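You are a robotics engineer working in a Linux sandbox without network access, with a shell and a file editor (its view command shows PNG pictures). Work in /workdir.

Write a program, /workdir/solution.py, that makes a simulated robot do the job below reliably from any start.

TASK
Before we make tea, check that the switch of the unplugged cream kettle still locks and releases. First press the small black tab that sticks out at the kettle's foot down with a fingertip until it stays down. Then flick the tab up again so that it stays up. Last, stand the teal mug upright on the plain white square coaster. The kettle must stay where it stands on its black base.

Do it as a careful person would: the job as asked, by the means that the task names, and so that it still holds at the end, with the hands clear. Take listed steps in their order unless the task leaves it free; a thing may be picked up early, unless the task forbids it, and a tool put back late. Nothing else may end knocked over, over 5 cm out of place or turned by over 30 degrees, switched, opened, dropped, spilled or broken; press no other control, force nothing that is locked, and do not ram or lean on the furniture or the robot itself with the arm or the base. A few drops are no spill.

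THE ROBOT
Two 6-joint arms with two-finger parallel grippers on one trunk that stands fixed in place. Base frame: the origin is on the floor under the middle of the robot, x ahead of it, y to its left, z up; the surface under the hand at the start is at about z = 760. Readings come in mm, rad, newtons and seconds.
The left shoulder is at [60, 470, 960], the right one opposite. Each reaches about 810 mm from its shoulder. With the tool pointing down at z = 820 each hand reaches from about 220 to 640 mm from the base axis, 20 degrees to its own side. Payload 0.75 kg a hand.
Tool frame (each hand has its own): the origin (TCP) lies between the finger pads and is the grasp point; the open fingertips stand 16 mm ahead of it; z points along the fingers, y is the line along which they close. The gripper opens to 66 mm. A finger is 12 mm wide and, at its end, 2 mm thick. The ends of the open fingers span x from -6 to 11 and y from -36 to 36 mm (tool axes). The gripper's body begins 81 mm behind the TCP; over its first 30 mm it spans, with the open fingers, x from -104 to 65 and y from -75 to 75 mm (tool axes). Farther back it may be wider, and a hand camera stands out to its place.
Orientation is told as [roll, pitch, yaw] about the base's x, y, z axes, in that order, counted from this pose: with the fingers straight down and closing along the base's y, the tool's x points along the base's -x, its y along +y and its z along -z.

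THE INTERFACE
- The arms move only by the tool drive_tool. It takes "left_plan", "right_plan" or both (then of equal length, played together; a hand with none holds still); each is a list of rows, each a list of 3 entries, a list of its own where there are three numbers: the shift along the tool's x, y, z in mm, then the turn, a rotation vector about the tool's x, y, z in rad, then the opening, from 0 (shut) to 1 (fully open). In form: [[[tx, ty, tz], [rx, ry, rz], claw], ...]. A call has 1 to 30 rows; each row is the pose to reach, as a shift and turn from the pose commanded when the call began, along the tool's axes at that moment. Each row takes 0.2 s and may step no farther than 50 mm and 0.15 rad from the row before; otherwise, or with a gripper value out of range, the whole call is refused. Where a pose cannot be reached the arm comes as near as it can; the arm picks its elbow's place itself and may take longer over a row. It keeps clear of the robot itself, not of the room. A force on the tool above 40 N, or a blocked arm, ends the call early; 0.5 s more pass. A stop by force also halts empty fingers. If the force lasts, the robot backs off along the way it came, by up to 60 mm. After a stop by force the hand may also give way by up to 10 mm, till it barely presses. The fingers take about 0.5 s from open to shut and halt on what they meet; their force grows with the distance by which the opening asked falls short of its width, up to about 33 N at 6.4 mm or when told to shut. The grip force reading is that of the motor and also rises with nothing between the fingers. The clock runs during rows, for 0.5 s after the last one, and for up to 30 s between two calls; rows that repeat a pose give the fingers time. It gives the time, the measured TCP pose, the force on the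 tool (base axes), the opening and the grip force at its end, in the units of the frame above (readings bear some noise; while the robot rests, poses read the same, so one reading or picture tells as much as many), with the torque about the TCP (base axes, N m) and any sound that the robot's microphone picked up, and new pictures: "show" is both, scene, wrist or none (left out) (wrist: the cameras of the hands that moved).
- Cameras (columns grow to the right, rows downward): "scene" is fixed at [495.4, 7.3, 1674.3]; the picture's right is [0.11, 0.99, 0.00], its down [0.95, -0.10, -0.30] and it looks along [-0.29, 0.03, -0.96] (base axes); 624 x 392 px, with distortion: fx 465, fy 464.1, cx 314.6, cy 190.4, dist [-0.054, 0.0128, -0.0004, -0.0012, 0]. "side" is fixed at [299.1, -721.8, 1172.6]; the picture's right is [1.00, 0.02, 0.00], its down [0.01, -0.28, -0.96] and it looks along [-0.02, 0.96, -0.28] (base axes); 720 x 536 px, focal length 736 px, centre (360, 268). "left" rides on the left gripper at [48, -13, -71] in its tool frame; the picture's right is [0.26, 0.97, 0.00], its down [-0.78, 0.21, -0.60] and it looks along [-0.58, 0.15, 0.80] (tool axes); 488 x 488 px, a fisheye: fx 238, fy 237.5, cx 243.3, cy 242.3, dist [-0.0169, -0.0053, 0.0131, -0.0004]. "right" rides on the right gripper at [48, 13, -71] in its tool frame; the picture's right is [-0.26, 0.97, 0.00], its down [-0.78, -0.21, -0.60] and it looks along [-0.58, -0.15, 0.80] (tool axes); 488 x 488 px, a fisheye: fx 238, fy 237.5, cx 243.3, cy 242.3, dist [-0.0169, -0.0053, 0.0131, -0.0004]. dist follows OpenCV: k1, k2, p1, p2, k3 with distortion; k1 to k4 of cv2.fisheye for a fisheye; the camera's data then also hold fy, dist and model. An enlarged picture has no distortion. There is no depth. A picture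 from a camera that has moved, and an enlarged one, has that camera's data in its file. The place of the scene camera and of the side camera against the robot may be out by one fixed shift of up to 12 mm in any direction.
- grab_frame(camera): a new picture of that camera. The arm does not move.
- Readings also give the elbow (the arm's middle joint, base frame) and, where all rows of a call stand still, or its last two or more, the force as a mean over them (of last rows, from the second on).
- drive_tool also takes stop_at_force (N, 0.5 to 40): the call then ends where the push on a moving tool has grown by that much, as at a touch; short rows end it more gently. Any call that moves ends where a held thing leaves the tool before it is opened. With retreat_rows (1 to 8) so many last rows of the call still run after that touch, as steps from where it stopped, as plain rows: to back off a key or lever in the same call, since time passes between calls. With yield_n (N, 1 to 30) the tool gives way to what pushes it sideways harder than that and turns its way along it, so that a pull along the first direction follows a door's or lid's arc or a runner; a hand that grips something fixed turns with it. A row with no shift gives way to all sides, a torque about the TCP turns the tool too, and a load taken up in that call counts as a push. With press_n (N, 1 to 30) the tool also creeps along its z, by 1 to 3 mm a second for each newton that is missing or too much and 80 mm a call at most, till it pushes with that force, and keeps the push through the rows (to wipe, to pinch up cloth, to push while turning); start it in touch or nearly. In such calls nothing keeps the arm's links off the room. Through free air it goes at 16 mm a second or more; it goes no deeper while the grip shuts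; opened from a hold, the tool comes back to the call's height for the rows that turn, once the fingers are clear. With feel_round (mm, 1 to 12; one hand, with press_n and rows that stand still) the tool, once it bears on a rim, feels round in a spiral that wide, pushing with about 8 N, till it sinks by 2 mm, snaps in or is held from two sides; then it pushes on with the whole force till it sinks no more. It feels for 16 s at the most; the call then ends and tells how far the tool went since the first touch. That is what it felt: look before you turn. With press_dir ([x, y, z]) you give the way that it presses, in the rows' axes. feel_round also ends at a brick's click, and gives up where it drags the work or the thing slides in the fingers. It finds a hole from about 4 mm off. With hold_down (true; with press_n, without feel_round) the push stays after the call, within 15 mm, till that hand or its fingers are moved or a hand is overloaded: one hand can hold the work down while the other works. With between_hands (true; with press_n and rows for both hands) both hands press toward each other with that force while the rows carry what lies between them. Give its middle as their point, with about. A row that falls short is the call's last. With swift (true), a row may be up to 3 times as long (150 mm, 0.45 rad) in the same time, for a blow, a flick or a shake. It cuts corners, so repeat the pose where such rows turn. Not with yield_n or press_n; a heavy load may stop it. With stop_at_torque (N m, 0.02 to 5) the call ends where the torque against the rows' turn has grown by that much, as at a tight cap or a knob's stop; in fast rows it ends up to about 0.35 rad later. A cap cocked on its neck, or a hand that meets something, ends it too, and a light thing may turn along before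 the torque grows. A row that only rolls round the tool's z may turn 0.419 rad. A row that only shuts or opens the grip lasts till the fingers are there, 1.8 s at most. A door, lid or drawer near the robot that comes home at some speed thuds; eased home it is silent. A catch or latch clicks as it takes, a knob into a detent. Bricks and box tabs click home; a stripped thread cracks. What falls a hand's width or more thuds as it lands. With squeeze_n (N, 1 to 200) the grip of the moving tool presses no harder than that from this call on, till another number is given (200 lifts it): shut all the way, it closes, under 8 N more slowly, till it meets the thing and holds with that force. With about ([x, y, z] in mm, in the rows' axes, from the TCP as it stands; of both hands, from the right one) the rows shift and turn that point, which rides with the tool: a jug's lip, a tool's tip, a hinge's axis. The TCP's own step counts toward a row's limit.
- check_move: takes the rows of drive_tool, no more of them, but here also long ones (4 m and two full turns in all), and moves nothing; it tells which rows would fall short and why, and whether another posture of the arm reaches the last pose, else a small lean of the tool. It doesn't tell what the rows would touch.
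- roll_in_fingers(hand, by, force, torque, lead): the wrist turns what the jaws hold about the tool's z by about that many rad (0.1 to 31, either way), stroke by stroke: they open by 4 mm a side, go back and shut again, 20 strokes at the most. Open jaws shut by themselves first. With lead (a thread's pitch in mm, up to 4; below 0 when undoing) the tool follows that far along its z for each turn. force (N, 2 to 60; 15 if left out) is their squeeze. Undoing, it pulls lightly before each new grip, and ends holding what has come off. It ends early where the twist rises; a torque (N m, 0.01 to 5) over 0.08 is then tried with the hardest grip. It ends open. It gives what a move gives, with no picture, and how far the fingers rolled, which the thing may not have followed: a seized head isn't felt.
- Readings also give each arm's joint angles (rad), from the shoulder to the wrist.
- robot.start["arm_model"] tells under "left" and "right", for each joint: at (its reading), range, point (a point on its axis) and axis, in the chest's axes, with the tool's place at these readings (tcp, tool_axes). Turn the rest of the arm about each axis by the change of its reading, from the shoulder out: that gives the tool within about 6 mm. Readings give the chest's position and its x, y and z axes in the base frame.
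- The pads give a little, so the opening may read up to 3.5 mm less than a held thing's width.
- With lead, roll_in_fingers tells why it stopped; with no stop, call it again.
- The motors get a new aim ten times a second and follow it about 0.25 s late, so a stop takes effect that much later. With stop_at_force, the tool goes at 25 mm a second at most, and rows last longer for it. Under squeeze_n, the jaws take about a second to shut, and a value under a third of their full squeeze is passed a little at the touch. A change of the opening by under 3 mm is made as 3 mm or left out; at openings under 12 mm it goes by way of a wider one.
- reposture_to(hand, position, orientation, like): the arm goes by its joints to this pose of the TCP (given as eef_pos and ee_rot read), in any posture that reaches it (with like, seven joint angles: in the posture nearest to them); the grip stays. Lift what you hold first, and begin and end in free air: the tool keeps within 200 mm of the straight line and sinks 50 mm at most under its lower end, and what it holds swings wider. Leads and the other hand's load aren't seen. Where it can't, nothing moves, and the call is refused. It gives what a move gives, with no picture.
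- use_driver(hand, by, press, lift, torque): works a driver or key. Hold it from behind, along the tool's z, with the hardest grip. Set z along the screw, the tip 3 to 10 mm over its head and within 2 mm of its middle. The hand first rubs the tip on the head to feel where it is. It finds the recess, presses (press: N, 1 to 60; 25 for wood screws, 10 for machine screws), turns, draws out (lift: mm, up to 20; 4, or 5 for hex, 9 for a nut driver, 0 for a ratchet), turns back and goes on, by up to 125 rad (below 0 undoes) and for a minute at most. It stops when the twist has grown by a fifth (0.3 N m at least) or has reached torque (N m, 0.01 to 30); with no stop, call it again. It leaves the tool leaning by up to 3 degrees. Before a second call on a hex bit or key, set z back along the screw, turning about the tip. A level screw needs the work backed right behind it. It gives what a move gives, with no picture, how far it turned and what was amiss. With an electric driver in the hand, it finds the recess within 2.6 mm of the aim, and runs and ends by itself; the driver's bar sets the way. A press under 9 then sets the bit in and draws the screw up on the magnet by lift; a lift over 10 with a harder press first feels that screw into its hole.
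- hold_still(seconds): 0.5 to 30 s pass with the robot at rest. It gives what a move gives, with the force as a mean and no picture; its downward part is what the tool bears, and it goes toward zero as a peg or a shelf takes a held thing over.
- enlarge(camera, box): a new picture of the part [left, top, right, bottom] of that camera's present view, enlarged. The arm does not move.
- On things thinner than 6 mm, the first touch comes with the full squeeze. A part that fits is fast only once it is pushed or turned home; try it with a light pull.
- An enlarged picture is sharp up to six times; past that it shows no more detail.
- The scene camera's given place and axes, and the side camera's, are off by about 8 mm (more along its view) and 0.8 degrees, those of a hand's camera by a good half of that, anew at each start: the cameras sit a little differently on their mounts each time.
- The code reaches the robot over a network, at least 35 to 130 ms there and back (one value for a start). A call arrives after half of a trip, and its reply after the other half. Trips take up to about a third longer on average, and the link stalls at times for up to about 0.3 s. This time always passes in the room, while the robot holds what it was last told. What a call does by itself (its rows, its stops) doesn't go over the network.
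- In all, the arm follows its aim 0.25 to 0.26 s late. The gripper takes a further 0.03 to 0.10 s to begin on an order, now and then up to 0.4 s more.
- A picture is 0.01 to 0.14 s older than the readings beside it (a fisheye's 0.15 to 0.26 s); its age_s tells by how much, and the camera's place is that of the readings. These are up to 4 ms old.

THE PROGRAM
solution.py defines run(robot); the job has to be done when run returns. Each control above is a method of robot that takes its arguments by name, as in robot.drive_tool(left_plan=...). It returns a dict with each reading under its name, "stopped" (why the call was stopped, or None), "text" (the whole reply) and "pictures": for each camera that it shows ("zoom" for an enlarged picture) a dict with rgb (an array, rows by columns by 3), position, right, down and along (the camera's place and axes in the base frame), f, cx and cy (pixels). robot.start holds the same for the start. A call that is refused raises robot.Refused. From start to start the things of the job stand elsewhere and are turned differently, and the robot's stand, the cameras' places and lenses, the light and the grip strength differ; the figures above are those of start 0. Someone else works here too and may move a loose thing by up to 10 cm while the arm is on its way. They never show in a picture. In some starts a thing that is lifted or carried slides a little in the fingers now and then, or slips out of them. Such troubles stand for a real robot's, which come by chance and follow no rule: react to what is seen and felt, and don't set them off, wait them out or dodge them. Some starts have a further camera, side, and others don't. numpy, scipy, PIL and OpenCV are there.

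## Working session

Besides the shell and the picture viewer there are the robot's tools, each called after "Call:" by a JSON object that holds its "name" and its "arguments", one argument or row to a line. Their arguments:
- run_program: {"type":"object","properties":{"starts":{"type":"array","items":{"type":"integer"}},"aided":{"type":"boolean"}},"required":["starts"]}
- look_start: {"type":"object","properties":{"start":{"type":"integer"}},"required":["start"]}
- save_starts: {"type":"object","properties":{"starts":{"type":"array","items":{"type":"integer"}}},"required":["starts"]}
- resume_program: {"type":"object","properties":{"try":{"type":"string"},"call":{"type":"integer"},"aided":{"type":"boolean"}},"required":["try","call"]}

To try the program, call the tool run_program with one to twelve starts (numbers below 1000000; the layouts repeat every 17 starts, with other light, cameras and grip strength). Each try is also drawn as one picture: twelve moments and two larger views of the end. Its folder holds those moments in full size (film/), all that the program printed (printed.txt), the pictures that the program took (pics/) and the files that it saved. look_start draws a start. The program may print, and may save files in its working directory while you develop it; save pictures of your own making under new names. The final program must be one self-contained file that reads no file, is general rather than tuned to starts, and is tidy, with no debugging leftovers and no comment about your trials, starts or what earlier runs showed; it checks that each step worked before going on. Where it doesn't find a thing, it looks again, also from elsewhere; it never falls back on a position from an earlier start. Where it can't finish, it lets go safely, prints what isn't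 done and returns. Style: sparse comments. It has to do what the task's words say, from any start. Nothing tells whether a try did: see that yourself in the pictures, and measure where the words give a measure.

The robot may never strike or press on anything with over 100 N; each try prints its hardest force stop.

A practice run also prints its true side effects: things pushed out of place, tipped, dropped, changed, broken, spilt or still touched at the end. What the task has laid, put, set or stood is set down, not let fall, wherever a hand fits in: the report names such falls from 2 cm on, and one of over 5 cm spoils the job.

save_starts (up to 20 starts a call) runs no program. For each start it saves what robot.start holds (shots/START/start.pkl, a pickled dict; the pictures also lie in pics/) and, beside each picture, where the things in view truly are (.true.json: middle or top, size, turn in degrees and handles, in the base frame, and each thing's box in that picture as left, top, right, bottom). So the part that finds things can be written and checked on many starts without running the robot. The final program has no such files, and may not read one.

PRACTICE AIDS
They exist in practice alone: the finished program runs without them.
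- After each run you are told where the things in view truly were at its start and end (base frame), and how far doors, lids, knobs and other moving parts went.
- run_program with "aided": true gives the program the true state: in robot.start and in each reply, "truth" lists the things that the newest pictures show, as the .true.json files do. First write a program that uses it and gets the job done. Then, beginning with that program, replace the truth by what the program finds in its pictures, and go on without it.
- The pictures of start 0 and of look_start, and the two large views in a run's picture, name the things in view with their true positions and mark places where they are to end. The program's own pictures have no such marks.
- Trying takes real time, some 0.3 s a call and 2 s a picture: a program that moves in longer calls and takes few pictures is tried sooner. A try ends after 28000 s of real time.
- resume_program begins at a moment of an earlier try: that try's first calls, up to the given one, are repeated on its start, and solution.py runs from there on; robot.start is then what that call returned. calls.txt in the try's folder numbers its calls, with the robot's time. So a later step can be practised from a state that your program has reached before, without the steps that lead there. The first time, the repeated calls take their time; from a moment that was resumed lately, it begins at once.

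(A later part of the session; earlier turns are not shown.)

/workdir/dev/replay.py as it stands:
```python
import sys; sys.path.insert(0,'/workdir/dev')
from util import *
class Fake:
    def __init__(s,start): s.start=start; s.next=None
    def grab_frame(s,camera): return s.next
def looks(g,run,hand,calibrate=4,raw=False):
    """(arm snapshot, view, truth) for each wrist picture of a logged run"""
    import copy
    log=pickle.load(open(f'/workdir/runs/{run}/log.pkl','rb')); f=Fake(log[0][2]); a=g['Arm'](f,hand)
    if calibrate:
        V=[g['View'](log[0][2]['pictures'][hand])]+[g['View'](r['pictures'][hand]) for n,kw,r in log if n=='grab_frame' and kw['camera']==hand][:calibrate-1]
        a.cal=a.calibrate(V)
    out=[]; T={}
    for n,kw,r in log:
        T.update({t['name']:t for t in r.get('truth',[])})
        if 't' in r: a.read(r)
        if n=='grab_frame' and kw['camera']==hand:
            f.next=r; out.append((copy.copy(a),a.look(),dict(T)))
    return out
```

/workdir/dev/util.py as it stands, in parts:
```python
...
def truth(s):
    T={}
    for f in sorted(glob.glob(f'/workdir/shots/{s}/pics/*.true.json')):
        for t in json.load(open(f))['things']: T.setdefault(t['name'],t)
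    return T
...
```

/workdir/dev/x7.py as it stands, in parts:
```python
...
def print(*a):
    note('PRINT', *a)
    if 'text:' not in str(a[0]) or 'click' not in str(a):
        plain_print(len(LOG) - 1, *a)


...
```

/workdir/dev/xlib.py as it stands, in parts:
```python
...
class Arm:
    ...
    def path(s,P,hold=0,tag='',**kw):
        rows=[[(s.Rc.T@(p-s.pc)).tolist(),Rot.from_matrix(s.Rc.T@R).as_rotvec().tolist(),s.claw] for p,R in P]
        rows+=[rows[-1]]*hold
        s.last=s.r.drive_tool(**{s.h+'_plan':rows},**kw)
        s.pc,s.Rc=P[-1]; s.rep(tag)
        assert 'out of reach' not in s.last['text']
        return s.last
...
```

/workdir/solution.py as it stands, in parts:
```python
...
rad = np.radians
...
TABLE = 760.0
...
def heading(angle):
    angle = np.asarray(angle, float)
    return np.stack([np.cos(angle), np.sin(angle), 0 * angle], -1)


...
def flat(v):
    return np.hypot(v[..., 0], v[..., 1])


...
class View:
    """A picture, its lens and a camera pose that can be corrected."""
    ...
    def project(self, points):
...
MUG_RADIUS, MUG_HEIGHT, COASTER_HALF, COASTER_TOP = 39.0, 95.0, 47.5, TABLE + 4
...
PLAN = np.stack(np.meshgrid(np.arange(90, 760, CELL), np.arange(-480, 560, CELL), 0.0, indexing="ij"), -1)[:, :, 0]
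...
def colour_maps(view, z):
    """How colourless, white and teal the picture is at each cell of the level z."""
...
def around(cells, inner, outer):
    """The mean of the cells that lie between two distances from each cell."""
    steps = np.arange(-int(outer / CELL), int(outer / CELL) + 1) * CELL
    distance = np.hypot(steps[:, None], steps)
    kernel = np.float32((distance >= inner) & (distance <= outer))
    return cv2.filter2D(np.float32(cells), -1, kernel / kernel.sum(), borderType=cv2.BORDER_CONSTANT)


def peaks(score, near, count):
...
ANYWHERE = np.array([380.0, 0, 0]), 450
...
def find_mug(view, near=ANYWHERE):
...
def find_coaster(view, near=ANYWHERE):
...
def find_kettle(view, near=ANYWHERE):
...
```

View /workdir/runs/021_start409/film.png

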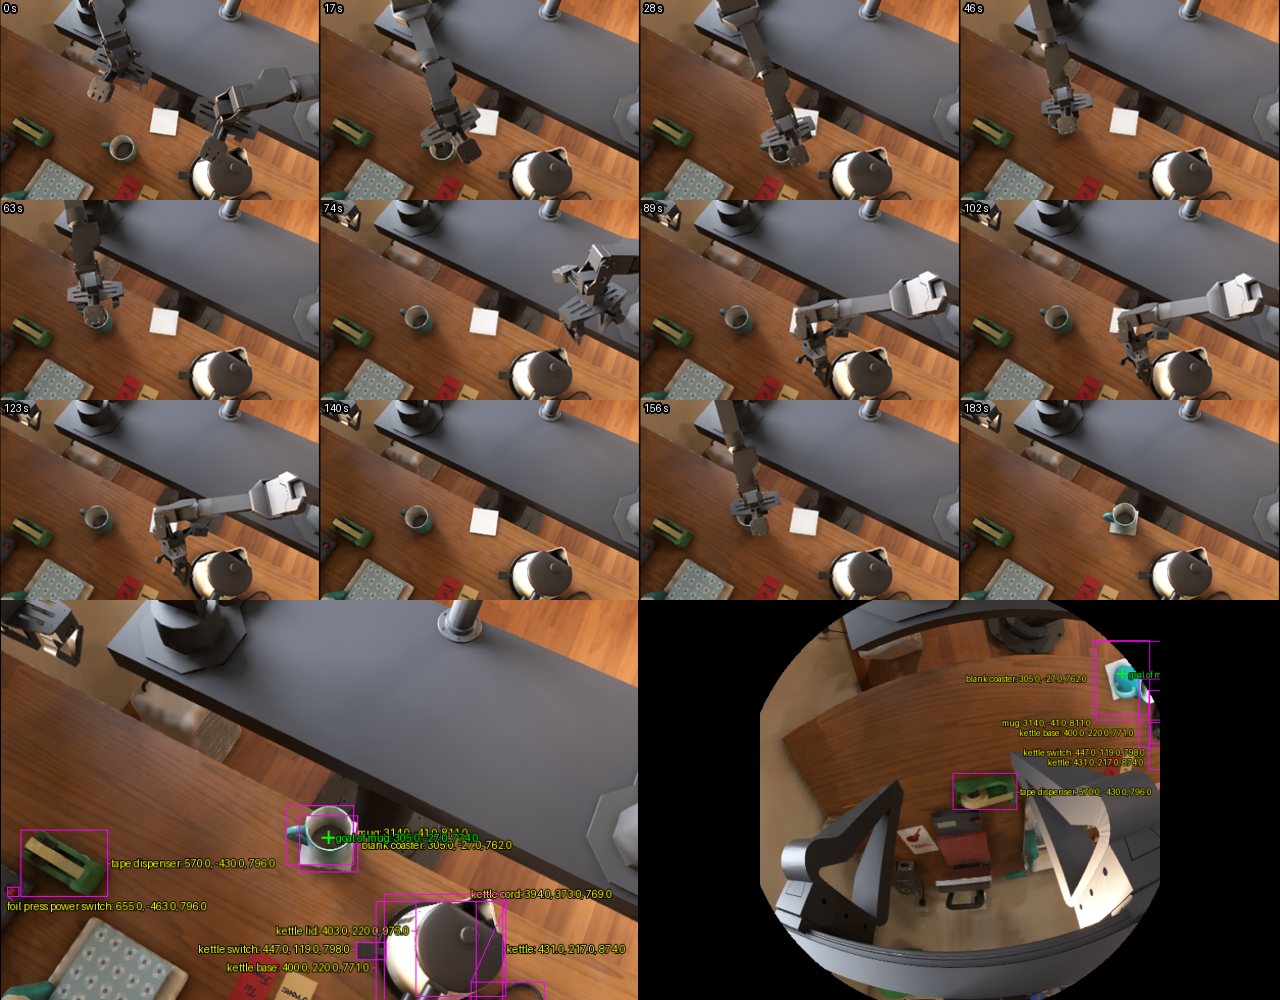

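Call:
{"name": "run_program", "arguments": {
  "starts": [412,413,414,415,416]
}}

```text
start 412: the program ran to its end; ended at 122 s after 92 calls; force stops 0; side effects: none; picture: runs/022_start412/film.png
truly, at the start (base frame, mm): kettle switch middle [397.0, 169.0, 798.0], turned to 0.0 degrees (shut 0.0, open 14.0); mug middle [415.0, -125.0, 807.0], turned 41.0 degrees; blank coaster middle [268.0, -67.0, 762.0], turned 89.0 degrees; kettle lid middle [354.0, 270.0, 975.0], turned to -0.0 degrees (shut 0.0, open 82.0); kettle middle [381.0, 267.0, 874.0], turned -5.0 degrees; kettle base middle [350.0, 270.0, 771.0], turned -5.0 degrees; kettle cord middle [345.0, 423.0, 769.0]; gift tag middle [530.0, 30.0, 761.0], turned -88.0 degrees; gift tag middle [530.0, 100.0, 761.0], turned -86.0 degrees
truly, at the end (base frame, mm): kettle switch middle [397.0, 169.0, 798.0], turned to 0.0 degrees (shut 0.0, open 14.0); mug middle [279.0, -47.0, 811.0], turned 67.0 degrees; blank coaster middle [269.0, -67.0, 762.0], turned 89.0 degrees; kettle lid middle [354.0, 270.0, 975.0], turned to -0.0 degrees (shut 0.0, open 82.0); kettle middle [381.0, 267.0, 874.0], turned -5.0 degrees; kettle plug middle [390.0, 470.0, 774.0], turned -90.0 degrees; kettle cord middle [345.0, 423.0, 769.0]; seal press lever middle [637.0, 530.0, 912.0], turned to -0.0 degrees (shut 0.0, open 38.0); kettle base middle [350.0, 270.0, 771.0], turned -5.0 degrees; tape dispenser middle [520.0, -380.0, 796.0], turned -90.0 degrees; foil press power switch middle [605.0, -413.0, 796.0], slid to 0.0 (shut 0.0, open 12.0); hole punch lever middle [638.0, 680.0, 883.0], turned to -0.0 degrees (shut 0.0, open 32.0)
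truly, parts that move: kettle switch turns from 0 (shut) to 14 (open) degrees: 0 at the start, 0 to 14 on the way, 0 at the end; kettle lid turns from 0 (shut) to 82 (open) degrees: -0 at the start, -0 to -0 on the way, -0 at the end; seal press lever turns from 0 (shut) to 38 (open) degrees: -0 at the start, -0 to -0 on the way, -0 at the end; hole punch lever turns from 0 (shut) to 32 (open) degrees: -0 at the start, -0 to -0 on the way, -0 at the end; foil press power switch slides from 0 (shut) to 12 (open) mm: 0 at the start, 0 to 0 on the way, 0 at the end; embosser plate slides from 0 (shut) to 185 (open) mm: 0 at the start, 0 to 0 on the way, 0 at the end; embosser roller turns from 0 (shut) to 360 (open) degrees: 0 at the start, 0 to 0 on the way, 0 at the end
done

start 413: the program ran to its end; ended at 135 s after 94 calls; force stops 0; side effects: none; picture: runs/022_start413/film.png
truly, at the start (base frame, mm): kettle switch middle [447.0, 119.0, 798.0], turned to 0.0 degrees (shut 0.0, open 14.0); mug middle [534.0, -156.0, 807.0], turned -130.0 degrees; blank coaster middle [426.0, -13.0, 762.0], turned 94.0 degrees; kettle lid middle [403.0, 220.0, 975.0], turned to -0.0 degrees (shut 0.0, open 82.0); kettle middle [431.0, 217.0, 874.0], turned -5.0 degrees; kettle base middle [400.0, 220.0, 771.0], turned -5.0 degrees; kettle cord middle [394.0, 373.0, 769.0]; gift tag middle [580.0, 50.0, 761.0], turned -86.0 degrees; gift tag middle [580.0, -20.0, 761.0], turned -88.0 degrees; kettle plug middle [440.0, 420.0, 774.0], turned -90.0 degrees
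truly, at the end (base frame, mm): kettle switch middle [447.0, 119.0, 798.0], turned to 0.0 degrees (shut 0.0, open 14.0); mug middle [423.0, -27.0, 811.0], turned -108.0 degrees; blank coaster middle [426.0, -12.0, 762.0], turned 94.0 degrees; kettle lid middle [404.0, 220.0, 975.0], turned to -0.0 degrees (shut 0.0, open 82.0); kettle plug middle [440.0, 420.0, 774.0], turned -90.0 degrees; kettle cord middle [394.0, 373.0, 769.0]; kettle middle [431.0, 217.0, 874.0], turned -5.0 degrees; tape dispenser middle [570.0, -430.0, 796.0], turned -90.0 degrees; seal press lever middle [687.0, 480.0, 912.0], turned to -0.0 degrees (shut 0.0, open 38.0); kettle base middle [400.0, 220.0, 771.0], turned -5.0 degrees; foil press power switch middle [655.0, -463.0, 796.0], slid to 0.0 (shut 0.0, open 12.0)
truly, parts that move: kettle switch turns from 0 (shut) to 14 (open) degrees: 0 at the start, 0 to 14 on the way, 0 at the end; kettle lid turns from 0 (shut) to 82 (open) degrees: -0 at the start, -0 to -0 on the way, -0 at the end; seal press lever turns from 0 (shut) to 38 (open) degrees: -0 at the start, -0 to -0 on the way, -0 at the end; foil press power switch slides from 0 (shut) to 12 (open) mm: 0 at the start, 0 to 0 on the way, 0 at the end; embosser plate slides from 0 (shut) to 185 (open) mm: 0 at the start, 0 to 0 on the way, 0 at the end; embosser roller turns from 0 (shut) to 360 (open) degrees: 0 at the start, 0 to 0 on the way, 0 at the end; embosser crank turns from 0 (shut) to 800 (open) degrees: 0 at the start, 0 to 0 on the way, 0 at the end
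done

start 414: the program ran to its end; ended at 183 s after 131 calls; force stops 0; side effects: none; picture: runs/022_start414/film.png
truly, at the start (base frame, mm): kettle switch middle [397.0, 169.0, 798.0], turned to 0.0 degrees (shut 0.0, open 14.0); mug middle [406.0, 58.0, 807.0], turned -1.0 degrees; blank coaster middle [256.0, 40.0, 762.0], turned 72.0 degrees; kettle lid middle [353.0, 270.0, 975.0], turned to -0.0 degrees (shut 0.0, open 82.0); kettle middle [381.0, 267.0, 874.0], turned -5.0 degrees; kettle base middle [350.0, 270.0, 771.0], turned -5.0 degrees; kettle cord middle [344.0, 423.0, 769.0]; kettle plug middle [390.0, 470.0, 774.0], turned -90.0 degrees; gift tag middle [530.0, 100.0, 761.0], turned -86.0 degrees; gift tag middle [530.0, 30.0, 761.0], turned -88.0 degrees; seal press lever middle [637.0, 530.0, 912.0], turned to -0.0 degrees (shut 0.0, open 38.0)
truly, at the end (base frame, mm): kettle switch middle [397.0, 169.0, 798.0], turned to 0.0 degrees (shut 0.0, open 14.0); mug middle [274.0, 47.0, 811.0], turned 10.0 degrees; blank coaster middle [256.0, 40.0, 762.0], turned 72.0 degrees; kettle lid middle [353.0, 270.0, 975.0], turned to -0.0 degrees (shut 0.0, open 82.0); kettle middle [381.0, 267.0, 874.0], turned -5.0 degrees; kettle cord middle [344.0, 423.0, 769.0]; kettle plug middle [390.0, 470.0, 774.0], turned -90.0 degrees; seal press lever middle [637.0, 530.0, 912.0], turned to -0.0 degrees (shut 0.0, open 38.0); kettle base middle [350.0, 270.0, 771.0], turned -5.0 degrees; tape dispenser middle [520.0, -380.0, 796.0], turned -90.0 degrees; foil press power switch middle [605.0, -413.0, 796.0], slid to 0.0 (shut 0.0, open 12.0); hole punch lever middle [637.0, 680.0, 883.0], turned to -0.0 degrees (shut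 0.0, open 32.0)
truly, parts that move: kettle switch turns from 0 (shut) to 14 (open) degrees: 0 at the start, 0 to 14 on the way, 0 at the end; kettle lid turns from 0 (shut) to 82 (open) degrees: -0 at the start, -0 to -0 on the way, -0 at the end; seal press lever turns from 0 (shut) to 38 (open) degrees: -0 at the start, -0 to -0 on the way, -0 at the end; hole punch lever turns from 0 (shut) to 32 (open) degrees: -0 at the start, -0 to -0 on the way, -0 at the end; foil press power switch slides from 0 (shut) to 12 (open) mm: 0 at the start, 0 to 0 on the way, 0 at the end; embosser plate slides from 0 (shut) to 185 (open) mm: 0 at the start, 0 to 0 on the way, 0 at the end; embosser roller turns from 0 (shut) to 360 (open) degrees: 0 at the start, 0 to 0 on the way, 0 at the end
done

start 415: the program ran to its end; ended at 148 s after 107 calls; force stops 0; side effects: none; picture: runs/022_start415/film.png
truly, at the start (base frame, mm): kettle switch middle [447.0, 119.0, 798.0], turned to 0.0 degrees (shut 0.0, open 14.0); mug middle [390.0, -164.0, 807.0], turned -13.0 degrees; blank coaster middle [460.0, 37.0, 762.0], turned -8.0 degrees; kettle lid middle [403.0, 220.0, 975.0], turned to -0.0 degrees (shut 0.0, open 82.0); kettle middle [431.0, 217.0, 874.0], turned -5.0 degrees; kettle base middle [400.0, 220.0, 771.0], turned -5.0 degrees; kettle cord middle [394.0, 373.0, 769.0]; kettle plug middle [440.0, 420.0, 774.0], turned -90.0 degrees
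truly, at the end (base frame, mm): kettle switch middle [447.0, 119.0, 798.0], turned to 0.0 degrees (shut 0.0, open 14.0); mug middle [477.0, 46.0, 811.0], turned 23.0 degrees; blank coaster middle [460.0, 37.0, 762.0], turned -8.0 degrees; kettle lid middle [404.0, 220.0, 975.0], turned to -0.0 degrees (shut 0.0, open 82.0); kettle plug middle [440.0, 420.0, 774.0], turned -90.0 degrees; kettle middle [431.0, 217.0, 874.0], turned -5.0 degrees; tape dispenser middle [570.0, -430.0, 796.0], turned -90.0 degrees; seal press lever middle [687.0, 480.0, 912.0], turned to -0.0 degrees (shut 0.0, open 38.0); kettle base middle [400.0, 220.0, 771.0], turned -5.0 degrees; foil press power switch middle [655.0, -463.0, 796.0], slid to 0.0 (shut 0.0, open 12.0)
truly, parts that move: kettle switch turns from 0 (shut) to 14 (open) degrees: 0 at the start, 0 to 14 on the way, 0 at the end; kettle lid turns from 0 (shut) to 82 (open) degrees: -0 at the start, -0 to -0 on the way, -0 at the end; seal press lever turns from 0 (shut) to 38 (open) degrees: -0 at the start, -0 to -0 on the way, -0 at the end; hole punch lever turns from 0 (shut) to 32 (open) degrees: -0 at the start, -0 to -0 on the way, -0 at the end; foil press power switch slides from 0 (shut) to 12 (open) mm: 0 at the start, 0 to 0 on the way, 0 at the end; embosser plate slides from 0 (shut) to 185 (open) mm: 0 at the start, 0 to 0 on the way, 0 at the end; embosser roller turns from 0 (shut) to 360 (open) degrees: 0 at the start, 0 to 0 on the way, 0 at the end
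done

start 416: the program ran to its end; ended at 175 s after 127 calls; force stops 0; side effects: none; picture: runs/022_start416/film.png
truly, at the start (base frame, mm): kettle switch middle [397.0, 69.0, 798.0], turned to 0.0 degrees (shut 0.0, open 14.0); mug middle [377.0, -71.0, 807.0], turned -48.0 degrees; blank coaster middle [255.0, -12.0, 762.0], turned 6.0 degrees; kettle lid middle [353.0, 170.0, 975.0], turned to -0.0 degrees (shut 0.0, open 82.0); kettle middle [381.0, 167.0, 874.0], turned -5.0 degrees; kettle base middle [350.0, 170.0, 771.0], turned -5.0 degrees; kettle cord middle [344.0, 323.0, 769.0]; kettle plug middle [390.0, 370.0, 774.0], turned -90.0 degrees; gift tag middle [530.0, -70.0, 761.0], turned -88.0 degrees; gift tag middle [530.0, 0.0, 761.0], turned -86.0 degrees
truly, at the end (base frame, mm): kettle switch middle [397.0, 69.0, 798.0], turned to 0.0 degrees (shut 0.0, open 14.0); mug middle [273.0, -21.0, 811.0], turned -37.0 degrees; blank coaster middle [255.0, -12.0, 762.0], turned 6.0 degrees; kettle lid middle [354.0, 170.0, 975.0], turned to -0.0 degrees (shut 0.0, open 82.0); kettle plug middle [390.0, 370.0, 774.0], turned -90.0 degrees; seal press lever middle [637.0, 430.0, 912.0], turned to -0.0 degrees (shut 0.0, open 38.0); kettle cord middle [344.0, 323.0, 769.0]; tape dispenser middle [520.0, -480.0, 796.0], turned -90.0 degrees; kettle middle [381.0, 167.0, 874.0], turned -5.0 degrees; foil press power switch middle [605.0, -513.0, 796.0], slid to 0.0 (shut 0.0, open 12.0); kettle base middle [350.0, 170.0, 771.0], turned -5.0 degrees; seal press ram middle [665.0, 430.0, 797.0], slid to -0.0 (shut 0.0, open 16.0)
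truly, parts that move: kettle switch turns from 0 (shut) to 14 (open) degrees: 0 at the start, 0 to 14 on the way, 0 at the end; kettle lid turns from 0 (shut) to 82 (open) degrees: -0 at the start, -0 to -0 on the way, -0 at the end; seal press lever turns from 0 (shut) to 38 (open) degrees: -0 at the start, -0 to -0 on the way, -0 at the end; hole punch lever turns from 0 (shut) to 32 (open) degrees: -0 at the start, -0 to -0 on the way, -0 at the end; foil press power switch slides from 0 (shut) to 12 (open) mm: 0 at the start, 0 to 0 on the way, 0 at the end; embosser plate slides from 0 (shut) to 185 (open) mm: 0 at the start, 0 to 0 on the way, 0 at the end; seal press ram slides from 0 (shut) to 16 (open) mm: -0 at the start, -0 to -0 on the way, -0 at the end; embosser roller turns from 0 (shut) to 360 (open) degrees: 0 at the start, 0 to 0 on the way, 0 at the end
done
```

View /workdir/runs/021_start400/film.png

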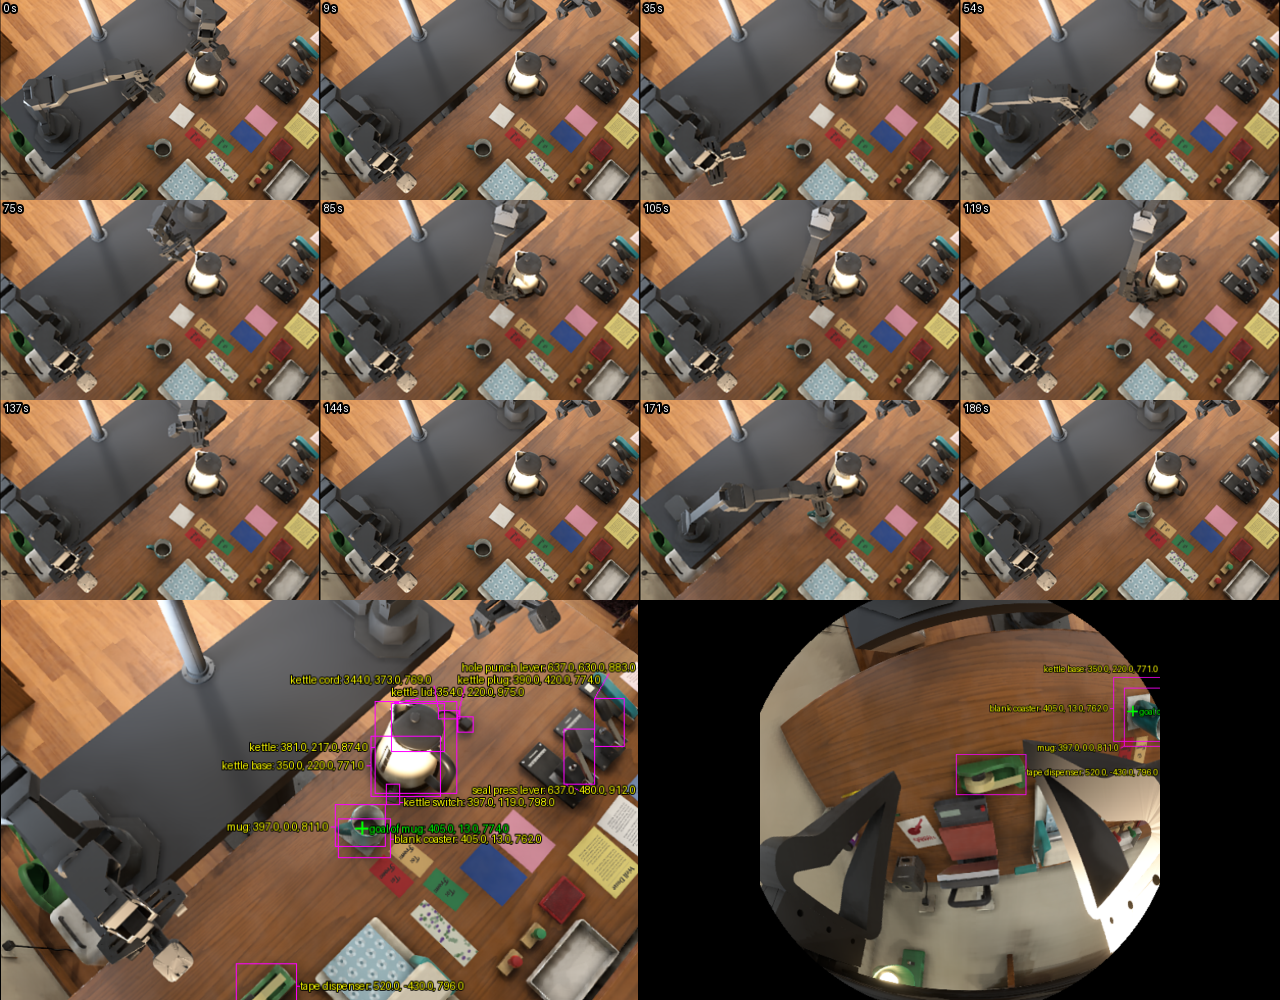

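```bash
cd /workdir && cut -c1-170 runs/021_start400/calls.txt | sed -n '1,6p;68,110p'; ls runs/021_start400/pics | tail -30
```

```text
1 1.1 s drive_tool
2 1.2 s grab_frame
3 3.8 s drive_tool
4 3.9 s grab_frame
5 5.3 s drive_tool
6 5.3 s grab_frame
68 125.3 s grab_frame
69 127.3 s drive_tool
70 127.4 s grab_frame
71 130.1 s drive_tool
72 136.7 s drive_tool
73 143.2 s drive_tool
74 144.2 s drive_tool
75 144.2 s grab_frame
76 148.4 s drive_tool
77 148.4 s grab_frame
78 150.2 s drive_tool
79 150.2 s grab_frame
80 151.9 s drive_tool
81 151.9 s grab_frame
82 153.3 s drive_tool
83 153.3 s grab_frame
84 155.2 s drive_tool
85 155.2 s grab_frame
86 157.3 s drive_tool
87 158.5 s drive_tool
88 158.5 s grab_frame
89 161.1 s drive_tool
90 161.1 s grab_frame
91 163.6 s drive_tool
92 163.6 s grab_frame
93 166.1 s drive_tool
94 166.2 s grab_frame
95 168.5 s drive_tool
96 168.6 s grab_frame
97 170.8 s drive_tool
98 170.9 s grab_frame
99 173.3 s drive_tool
100 174.4 s drive_tool
101 175.4 s drive_tool
102 176.8 s drive_tool
103 178.5 s drive_tool
104 180.3 s drive_tool
105 180.3 s grab_frame
106 182.4 s drive_tool
107 186.2 s drive_tool
082_left.json
082_left.png
084_left.json
084_left.png
091_scene.json
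091_scene.png
093_right.json
093_right.png
095_right.json
095_right.png
098_right.json
098_right.png
100_right.json
100_right.png
102_right.json
102_right.png
105_right.json
105_right.png
108_right.json
108_right.png
110_right.json
110_right.png
112_right.json
112_right.png
114_right.json
114_right.png
117_right.json
117_right.png
125_right.json
125_right.png
```

```bash
cd /workdir && ls runs/021_start400/pics | grep png | head -20 | tr '\n' ' '; echo; cat runs/021_start400/pics/$(ls runs/021_start400/pics | grep scene.json | head -1); echo; sed -n 1,32p runs/021_start400/calls.txt | tr '\n' ';'; echo
cat > /tmp/chk.py <<'E'
import sys, json, glob, numpy as np
sys.path.insert(0,'/workdir')
from PIL import Image
import solution as S
def load(p):
    d=json.load(open(p[:-4]+'.json')); d['rgb']=np.array(Image.open(p).convert('RGB')); return d
for p in sorted(glob.glob('/workdir/runs/021_start400/pics/*.png'))[:18]:
    if 'scene' in p or 'side' in p or int(p.split('/')[-1][:3])>14 and 'right' in p:
        try:
            v=S.View(load(p))
        except Exception as e:
            print(p, e); continue
        k=S.find_kettle(v); m=S.find_mug(v); c=S.find_coaster(v)
        print(p.split('/')[-1], 'kettle %.2f'%k[0], None if k[1] is None else k[1].centre.round(), 'mug %.2f'%m[0], None if m[1] is None else m[1].foot.round(), 'coaster %.2f'%c[0], None if c[1] is None else c[1].middle.round())
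E
python /tmp/chk.py
```

```text
000_left.png 000_right.png 000_scene.png 000_side.png 002_left.png 004_left.png 007_right.png 009_right.png 010_scene.png 011_side.png 013_scene.png 016_right.png 019_right.png 022_right.png 026_left.png 030_scene.png 031_left.png 034_left.png 037_left.png 039_left.png 
{"position": [592.5, -294.4, 1988.2], "right": [0.6876, 0.7261, 0.0], "down": [0.6846, -0.6482, -0.3335], "along": [-0.2421, 0.2293, -0.9428], "f": 507.1, "cx": 314.6, "cy": 190.4, "fy": 506.1, "dist": [-0.054, 0.0128, -0.0004, -0.0012, 0], "model": "radial", "age_s": 0.026}
1 1.1 s drive_tool;2 1.2 s grab_frame;3 3.8 s drive_tool;4 3.9 s grab_frame;5 5.3 s drive_tool;6 5.3 s grab_frame;7 8.4 s drive_tool;8 8.4 s grab_frame;9 8.7 s grab_frame;10 16.7 s grab_frame;11 24.1 s grab_frame;12 34.6 s drive_tool;13 34.7 s grab_frame;14 44.7 s drive_tool;15 44.7 s grab_frame;16 53.5 s drive_tool;17 53.6 s grab_frame;18 62.6 s drive_tool;19 65.6 s drive_tool;20 65.8 s grab_frame;21 75.0 s drive_tool;22 77.6 s drive_tool;23 77.8 s grab_frame;24 78.1 s grab_frame;25 85.5 s drive_tool;26 85.5 s grab_frame;27 92.0 s drive_tool;28 92.0 s grab_frame;29 93.7 s drive_tool;30 93.8 s grab_frame;31 95.3 s drive_tool;32 95.3 s grab_frame;
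000_scene.png kettle 0.42 [ 668. -217.    0.] mug 0.86 [ 476. -175.  760.] coaster 1.00 [415.  13. 764.]
000_side.png kettle 0.00 None mug 0.92 [ 472. -178.  760.] coaster 0.71 [ 617. -253.  764.]
010_scene.png kettle 0.45 [ 648. -214.    0.] mug 0.86 [ 476. -175.  760.] coaster 1.00 [415.  13. 764.]
011_side.png kettle 0.00 None mug 0.92 [ 472. -179.  760.] coaster 0.69 [ 617. -254.  764.]
013_scene.png kettle 0.45 [ 649. -214.    0.] mug 0.85 [ 476. -175.  760.] coaster 1.00 [415.  13. 764.]
016_right.png kettle 0.41 [363. 270.   0.] mug 0.86 [ 458. -174.  760.] coaster 1.00 [406.  32. 764.]
019_right.png kettle 0.00 None mug 0.89 [ 443. -181.  760.] coaster 0.80 [390.  15. 764.]
022_right.png kettle 0.00 None mug 0.82 [ 442. -176.  760.] coaster 0.87 [391.  20. 764.]
030_scene.png kettle 0.75 [360. 217.   0.] mug 0.83 [ 476. -175.  760.] coaster 1.00 [415.  13. 764.]
```

```bash
cd /workdir && python - <<'E'
import numpy as np, glob, re
d={412:(279,-47,67,269,-67),413:(423,-27,-108,426,-12),414:(274,47,10,256,40),415:(477,46,23,460,37),416:(273,-21,-37,255,-12)}
for k,(x,y,a,cx,cy) in d.items():
    a=np.radians(a); print(k, round(float(np.hypot(x-17*np.cos(a)-cx,y-17*np.sin(a)-cy)),1))
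# timing pattern of the last calls: a short drive between two pictures while carrying is a renewed grip
for f in sorted(glob.glob('runs/02[12]_start4*/calls.txt')):
    rows=[(float(l.split()[1]), l.split()[3]) for l in open(f) if l.strip()]
    s=' '.join(('g' if n=='grab_frame' else '%.1f'%(t-rows[i-1][0])) for i,(t,n) in enumerate(rows) if i>len(rows)-45)
    print(f[13:17], s)
E
```

```text
412 5.5
413 2.5
414 4.2
415 2.7
416 4.6
t400 g 1.8 g 2.0 g 2.0 g 2.7 6.6 6.5 1.0 g 4.2 g 1.8 g 1.7 g 1.4 g 1.9 g 2.1 1.2 g 2.6 g 2.5 g 2.5 g 2.3 g 2.2 g 2.4 1.1 1.0 1.4 1.7 1.8 g 2.1 3.8
t401 1.4 g 1.9 g 2.1 g 2.1 g 2.8 6.7 6.6 0.8 g 4.4 g 1.9 g 1.7 g 1.4 g 1.5 g 2.1 1.2 g 2.7 g 2.6 g 2.8 g 2.1 g 2.4 1.1 1.0 1.0 1.3 1.8 1.8 g 1.3 3.6
t402 2.2 g 1.6 g 2.0 1.8 g 2.0 g 1.7 g 1.4 g 1.5 g 2.1 1.2 g 2.2 g 2.1 g 1.7 g 2.3 g 2.7 g 1.7 g 2.7 g 1.8 g 2.3 1.2 0.9 1.0 1.4 1.7 1.8 g 1.5 3.7
t403 2.3 g 2.2 g 2.7 6.6 6.6 0.8 g 4.2 g 2.0 g 1.8 g 1.6 g 1.6 g 2.2 1.2 g 1.3 g 1.8 g 2.2 g 2.2 g 2.4 g 2.2 g 2.4 1.2 1.0 1.1 1.3 1.9 1.8 g 1.5 3.8
t404 1.7 g 2.2 g 1.9 g 2.2 6.4 g 4.0 g 2.2 g 2.0 g 1.4 g 1.4 g 1.9 1.2 g 2.2 g 2.9 g 2.4 g 2.7 g 2.5 g 2.2 g 2.4 1.1 1.0 0.9 1.4 1.8 1.7 g 1.4 2.9
t405 2.9 6.6 6.6 1.2 g 4.4 g 2.1 g 1.7 g 1.4 g 1.5 g 2.2 1.2 g 2.3 g 2.2 g 1.9 g 1.9 g 1.8 g 2.6 g 2.3 g 2.4 g 2.5 1.2 0.9 1.0 1.4 1.8 1.8 g 1.4 3.6
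t406 g 1.9 g 3.1 g 1.9 g 1.7 g 1.8 g 1.6 g 2.6 1.2 g 2.2 g 2.5 g 2.6 g 2.0 g 1.9 g 2.3 g 2.4 g 2.3 g 2.0 g 2.2 1.3 1.0 1.0 1.5 1.8 1.8 g 1.5 3.8
t407 2.0 g 2.1 g 2.2 g 2.7 6.7 6.5 g 4.8 g 1.9 g 1.8 g 1.6 g 1.5 g 2.1 1.3 g 2.2 g 2.1 g 2.7 g 2.5 g 2.4 g 2.3 g 2.6 1.2 1.1 1.4 1.9 1.8 g 1.5 4.1
t408 2.3 g 2.1 g 2.8 6.6 6.6 0.8 g 4.5 g 2.2 g 1.8 g 1.6 g 1.6 g 2.1 1.2 g 2.4 g 2.8 g 1.9 g 1.6 g 2.5 g 2.1 g 2.7 1.1 1.0 1.0 1.4 1.8 1.7 g 1.6 3.8
t409 g 2.0 g 2.9 6.6 6.6 0.9 g 3.7 g 2.1 g 1.7 g 1.4 g 1.3 g 2.1 1.2 g 1.9 g 1.6 g 1.7 g 2.4 g 2.3 g 1.9 g 2.6 1.1 1.0 1.0 0.9 1.4 1.8 1.8 g 1.5 3.6
t410 2.1 g 2.8 6.9 6.6 0.8 g 4.8 g 2.1 g 1.7 g 1.6 g 1.6 g 2.1 1.3 g 2.0 g 2.6 g 1.8 g 2.4 g 2.1 g 2.5 g 2.0 g 2.4 1.3 1.0 1.0 1.5 1.8 1.8 g 1.5 3.6
t411 1.9 g 2.1 g 2.1 g 2.7 6.6 6.6 0.7 g 4.5 g 1.9 g 1.7 g 1.5 g 1.4 g 2.1 1.1 g 2.3 g 2.6 g 2.2 g 2.2 g 1.8 g 2.4 1.2 0.9 1.0 1.4 2.1 2.0 g 1.4 3.8
t412 1.4 g 2.0 g 2.1 g 1.9 g 2.9 6.6 6.5 0.8 g 3.9 g 2.1 g 1.4 g 1.4 g 1.4 g 2.0 1.2 g 1.8 g 1.7 g 2.6 g 2.1 g 2.2 1.1 1.0 0.9 1.4 1.9 1.8 g 1.4 3.5
t413 g 2.2 g 2.1 g 2.5 6.7 6.5 0.8 g 4.6 g 2.0 g 1.6 g 1.5 g 1.6 g 2.0 1.3 g 2.0 g 2.5 g 2.5 g 2.5 g 2.5 g 2.0 g 2.6 1.2 1.0 1.4 1.8 1.8 g 1.4 3.8
t414 g 2.5 6.6 6.7 1.0 g 4.8 g 1.8 g 1.7 g 1.6 g 1.6 g 2.2 1.2 g 1.9 g 2.0 g 1.9 g 1.9 g 1.7 g 2.3 g 2.4 g 2.1 g 2.2 1.3 1.0 1.5 2.7 1.8 g 1.6 4.1
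t415 1.9 g 1.7 g 2.1 2.0 g 1.7 g 1.8 g 1.5 g 1.4 g 2.0 1.2 g 2.1 g 1.7 g 1.6 g 1.7 g 2.1 g 2.3 g 2.4 g 2.0 g 2.5 1.2 1.0 1.0 1.3 2.0 1.9 g 1.4 4.0
t416 g 2.0 g 2.8 6.7 6.6 1.0 g 3.7 g 2.1 g 1.7 g 1.4 g 1.4 g 2.1 1.2 g 2.4 g 2.3 g 1.8 g 1.7 g 1.7 g 2.5 g 2.0 g 2.4 1.2 1.0 1.5 2.6 1.8 g 1.3 3.9
```

```bash
cd /workdir && cat > /tmp/chk2.py <<'E'
import sys, json, glob, numpy as np, cv2
sys.path.insert(0,'/workdir')
from PIL import Image
import solution as S
from solution import *
def load(p):
    d=json.load(open(p[:-4]+'.json')); d['rgb']=np.array(Image.open(p).convert('RGB')); return d
tiles=[]
for n in ('010_scene','030_scene'):
    pic=load(f'/workdir/runs/021_start400/pics/{n}.png'); view=View(pic)
    plain, white, _ = colour_maps(view, TABLE + 12)
    a=(around(plain, 0, 86) - 0.8 * around(plain, 93, 104)); b=around(colour_maps(view, TABLE + 212)[0], 0, 58); c=np.clip(around(white, 0, 110) * 20, 0, 1)
    score=a*b*c
    near=flat(PLAN-[360,217,0])<25
    print(n,'true peak',score[near].max().round(3), PLAN[near][score[near].argmax()], a[near].max().round(2), b[near].max().round(2), c[near].max().round(2))
    for place in peaks(score, ANYWHERE, 20):
        i=np.unravel_index(np.argmin(flat(PLAN-place)), score.shape)
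        print('  ', place[:2], score[i].round(3), end=';')
    print()
    img=pic['rgb'].copy()
    for place in peaks(score, ANYWHERE, 12):
        u=view.project(place+TABLE*Z); cv2.circle(img,tuple(np.int32(u)),2,(255,0,255),-1)
    tiles.append(cv2.resize(img,None,fx=1.5,fy=1.5,interpolation=cv2.INTER_CUBIC))
Image.fromarray(np.vstack(tiles)).save('/tmp/k400.png')
E
python /tmp/chk2.py; ls dev shots | head -120 | tr '\n' ' '
```

```text
010_scene true peak 0.411 [342. 219.   0.] 0.5 0.94 1.0
   [ 651. -198.] 0.644;   [ 669. -189.] 0.591;   [ 633. -207.] 0.538;   [ 639. -228.] 0.533;   [ 651. -177.] 0.496;   [ 657. -219.] 0.476;   [150. -21.] 0.471;   [ 669. -168.] 0.47;   [ 633. -186.] 0.454;   [159.  -3.] 0.442;   [ 687. -180.] 0.441;   [ 618. -225.] 0.431;   [159. -39.] 0.429;   [156.  18.] 0.416;   [ 630. -246.] 0.412;   [342. 219.] 0.411;   [ 678. -207.] 0.407;   [171. -21.] 0.404;   [ 654. -243.] 0.401;   [357. 204.] 0.389;
030_scene true peak 0.401 [345. 219.   0.] 0.49 0.95 1.0
   [ 651. -198.] 0.642;   [ 669. -189.] 0.59;   [ 639. -225.] 0.538;   [ 630. -201.] 0.537;   [ 651. -177.] 0.497;   [ 669. -210.] 0.471;   [ 669. -168.] 0.47;   [ 687. -180.] 0.44;   [ 630. -243.] 0.431;   [ 618. -225.] 0.431;   [ 660. -228.] 0.43;   [345. 219.] 0.401;   [ 651. -246.] 0.396;   [ 687. -201.] 0.393;   [147. 150.] 0.385;   [147. 171.] 0.381;   [147. 129.] 0.381;   [360. 198.] 0.374;   [ 705. -171.] 0.372;   [138. 243.] 0.369;
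dev: build.sh cam.py clear.py ed.py f1.py f2.py fing.py fr.py fr2.py fr3.py fr4.py fr5.py hb.py held2.py held3.py held4.py kin.py kshape.py kshape2.py mc.py mc1.py mc_own.txt mont.py mshape.py ov.py plan.py plan2.py plan3.py replay.py srch.py st.py starts.pkl sum.py taside.py tcal.py tfind.py tfirst.py theld.py tq.py tq2.py tq3.py trace.py tspot.py util.py vf.py vp.py worst.py x1.py x2.py x3.py x4.py x5.py x6.py x7.py x8.py xlib.py  shots: 0 1 10 11 12 13 14 15 16 2 3 4 5 6 7 8 9 
```

View /tmp/k400.png

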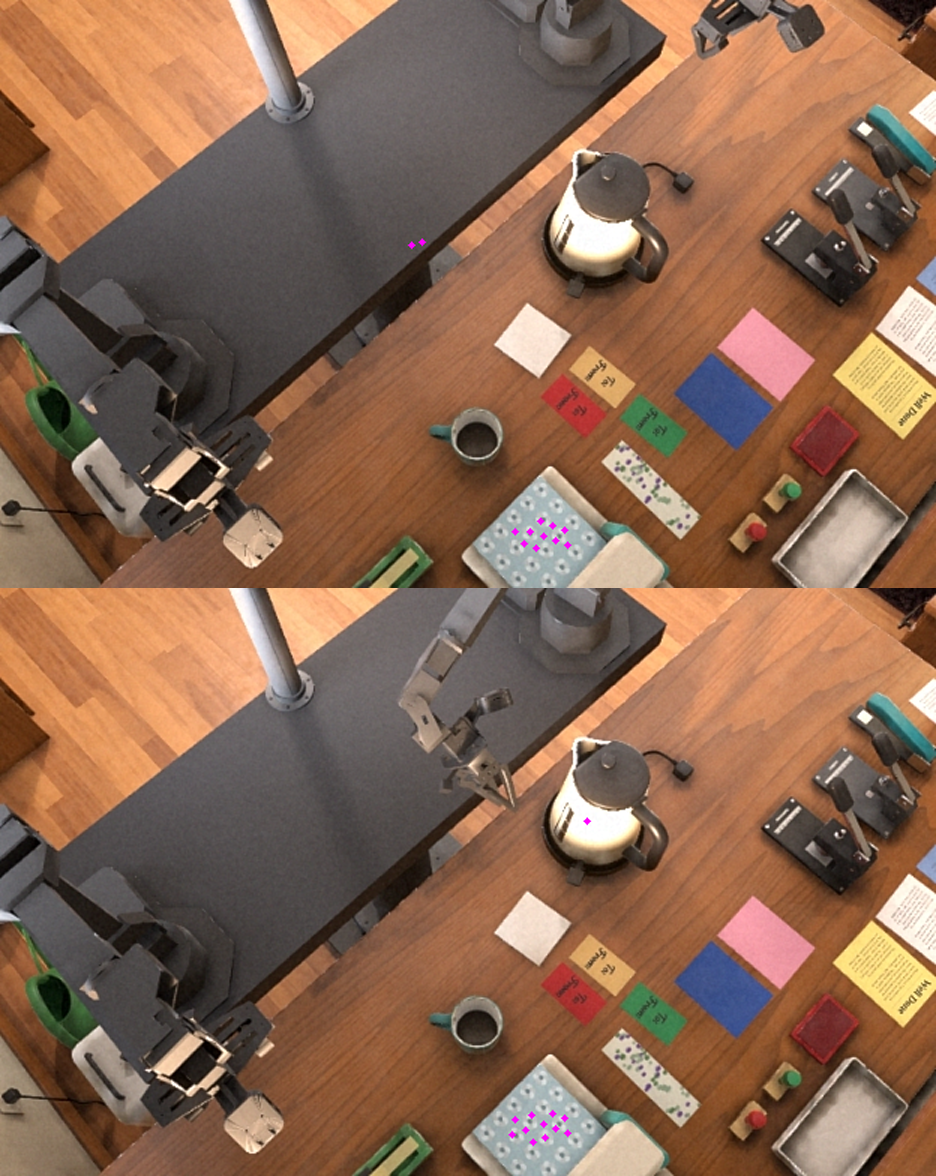

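```bash
cd /workdir && cat dev/tfind.py | head -60; cat dev/ed.py; nproc; ls runs | wc -l; ls runs | sed 's/_.*//' | sort | uniq -c | tr '\n' ' '; grep -n "def peaks" -A9 src/*.py
```

```text
import sys,time; sys.path.insert(0,'dev')
from replay import *
g=lib('a','b','c','d','e'); globals().update(g)
def test(tag,v,T,ims=None):
    t=time.time(); out=tag
    q,k,f=find_kettle(v); K=np.array(T['kettle base']['centre'])
    out+=' K %.2f %s'%(q,k and '%s %4.0f'%(np.round((k.centre-K)[:2]),np.degrees(wrap(k.yaw-rad(-65)))))
    if ims is not None: ims.append(show(f.view,f.outline,f.hit,3,'auto',label=tag) if f else np.uint8(v.rgb))
    q,k,f=find_mug(v); m=T['mug']; M=np.array(m['centre'])-19*heading(rad(m['yaw']))
    out+=' | M %.2f %s'%(q,k and '%s %4.0f'%(np.round((k.foot-M)[:2]),np.degrees(wrap(k.yaw-rad(m['yaw'])))))
    q,k,f=find_coaster(v); m=T['blank coaster']
    out+=' | C %.2f %s'%(q,k and '%s %4.0f'%(np.round((k.middle-m['centre'])[:2]),np.degrees(wrap(4*(k.yaw-rad(m['yaw']))))/4))
    print(out,'%.1fs'%(time.time()-t))
if __name__=='__main__':
  for s in range(17): test(str(s),View(start(s)['pictures'][sys.argv[1]]),truth(s))
  if sys.argv[1]=='scene':
   for run in sorted(glob.glob('runs/00[78]*')):
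    log=pickle.load(open(run+'/log.pkl','rb')); r=[r for n,kw,r in log if kw.get('camera')=='scene'][0]; test(run[5:],View(r['pictures']['scene']),truth(int(run.split('start')[1])%17))
def edit(f,*pairs):
    s=open('/workdir/src/'+f).read()
    for a,b in pairs:
        assert s.count(a)==1,(f,a,s.count(a))
        s=s.replace(a,b)
    open('/workdir/src/'+f,'w').write(s)
def between(f,a,b,new):
    s=open('/workdir/src/'+f).read(); i=s.index(a); j=s.index(b,i) if b else len(s)
    open('/workdir/src/'+f,'w').write(s[:i]+new+s[j:])
2
126
      1 002       1 003       1 004       3 005       2 006       3 007       2 008       1 009       4 010       8 011      12 012      12 013       8 014       6 015      12 016      12 017       3 018       6 019      12 020      12 021       5 022 src/e_find.py:102:def peaks(score, near, count):
src/e_find.py-103-    score = score * (flat(PLAN - near[0]) < near[1])
src/e_find.py-104-    for _ in range(count):
src/e_find.py-105-        if score.max() <= 0.02:
src/e_find.py-106-            return
src/e_find.py-107-        place = PLAN.reshape(-1, 3)[np.argmax(score)]
src/e_find.py-108-        score = score * (flat(PLAN - place) > 20)
src/e_find.py-109-        yield place
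src/e_find.py-110-
src/e_find.py-111-
```

```bash
cd /workdir && cat > dev/tpeaks.py <<'E'
"""Rank of the first candidate near the true thing, for several ways of damping, over all saved survey pictures."""
import sys, json, glob, numpy as np, pickle
sys.path.insert(0,'/workdir'); sys.path.insert(0,'/workdir/dev')
from PIL import Image
from solution import *
from replay import truth
def load(p):
    d=json.load(open(p[:-4]+'.json')); d['rgb']=np.array(Image.open(p).convert('RGB')); return d
def pk(score,count,damp,r):
    score=score*(flat(PLAN-ANYWHERE[0])<ANYWHERE[1]); out=[]
    for _ in range(count):
        if score.max()<=0.02: break
        place=PLAN.reshape(-1,3)[np.argmax(score)]; d=flat(PLAN-place)
        score=score*(d>20)*np.where(d<r,damp,1); out.append(place)
    return np.array(out)
ways=[(1,70),(0.9,70),(0.85,70),(0.8,70),(0.7,70),(0.8,100)]
ranks={k:{w:[] for w in ways} for k in 'KMC'}; tags=[]
for run in sorted(glob.glob('runs/*')):
    if int(run[5:8])<10: continue
    s=int(run.split('start')[1].split('_')[0]); ps=[p for p in sorted(glob.glob(run+'/pics/*_scene.png')) if '/000_' not in p]
    if not ps: continue
    view=View(load(ps[0])); T=truth(s%17); tags.append(run[5:])
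    plain,white,_=colour_maps(view,TABLE+12)
    sk=(around(plain,0,86)-0.8*around(plain,93,104))*around(colour_maps(view,TABLE+212)[0],0,58)*np.clip(around(white,0,110)*20,0,1)
    plain,_,teal=colour_maps(view,TABLE+MUG_HEIGHT)
    sm=(around(plain,0,35)-0.7*around(plain,42,50))*np.clip(around(teal,36,85)*120,0,1)
    white=colour_maps(view,COASTER_TOP)[1]; sc=around(white,0,48)-0.7*around(white,68,80)
    m=T['mug']; true={'K':np.array(T['kettle base']['centre']),'M':np.array(m['centre'])-19*heading(rad(m['yaw'])),'C':np.array(T['blank coaster']['centre'])}
    for k,score in zip('KMC',(sk,sm,sc)):
        for w in ways:
            P=pk(score,30,*w); ok=np.flatnonzero(flat(P-true[k])<32) if len(P) else []
            ranks[k][w].append(ok[0] if len(ok) else 99)
print(len(tags))
for k in 'KMC':
    for w in ways:
        r=np.array(ranks[k][w]); print(k,w,sorted(r.tolist())[-14:], [tags[i] for i in np.argsort(-r)[:3]])
E
python dev/tpeaks.py
```

```text
111
K (1, 70) [0, 0, 0, 1, 1, 1, 1, 1, 2, 3, 4, 6, 6, 15] ['021_start400', '015_start153', '021_start408']
K (0.9, 70) [0, 0, 0, 1, 1, 1, 1, 1, 2, 2, 2, 4, 4, 7] ['022_start415', '015_start153', '021_start400']
K (0.85, 70) [0, 0, 0, 1, 1, 1, 1, 1, 2, 2, 2, 3, 4, 9] ['022_start415', '015_start153', '021_start400']
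K (0.8, 70) [0, 0, 0, 1, 1, 1, 1, 1, 2, 2, 2, 3, 4, 11] ['022_start415', '015_start153', '021_start400']
K (0.7, 70) [0, 0, 0, 1, 1, 1, 1, 1, 2, 2, 2, 3, 4, 16] ['022_start415', '015_start153', '021_start400']
K (0.8, 100) [0, 0, 0, 1, 1, 1, 1, 1, 1, 2, 2, 3, 4, 9] ['022_start415', '015_start153', '021_start400']
M (1, 70) [0, 0, 0, 0, 0, 0, 0, 0, 0, 1, 1, 1, 2, 2] ['020_start302', '020_start311', '017_start209']
M (0.9, 70) [0, 0, 0, 0, 0, 0, 0, 0, 0, 1, 1, 1, 2, 2] ['020_start302', '020_start311', '017_start209']
M (0.85, 70) [0, 0, 0, 0, 0, 0, 0, 0, 0, 1, 1, 1, 2, 2] ['020_start302', '020_start311', '017_start209']
M (0.8, 70) [0, 0, 0, 0, 0, 0, 0, 0, 0, 1, 1, 1, 2, 2] ['020_start302', '020_start311', '017_start209']
M (0.7, 70) [0, 0, 0, 0, 0, 0, 0, 0, 0, 1, 1, 1, 2, 2] ['020_start302', '020_start311', '017_start209']
M (0.8, 100) [0, 0, 0, 0, 0, 0, 0, 0, 0, 1, 1, 1, 2, 3] ['020_start311', '020_start302', '017_start209']
C (1, 70) [0, 0, 0, 0, 0, 0, 0, 0, 0, 0, 0, 0, 0, 1] ['015_start153', '010_start13', '010_start6']
C (0.9, 70) [0, 0, 0, 0, 0, 0, 0, 0, 0, 0, 0, 0, 0, 2] ['015_start153', '010_start13', '010_start6']
C (0.85, 70) [0, 0, 0, 0, 0, 0, 0, 0, 0, 0, 0, 0, 0, 4] ['015_start153', '010_start13', '010_start6']
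C (0.8, 70) [0, 0, 0, 0, 0, 0, 0, 0, 0, 0, 0, 0, 0, 4] ['015_start153', '010_start13', '010_start6']
C (0.7, 70) [0, 0, 0, 0, 0, 0, 0, 0, 0, 0, 0, 0, 0, 4] ['015_start153', '010_start13', '010_start6']
C (0.8, 100) [0, 0, 0, 0, 0, 0, 0, 0, 0, 0, 0, 0, 0, 4] ['015_start153', '010_start13', '010_start6']
```

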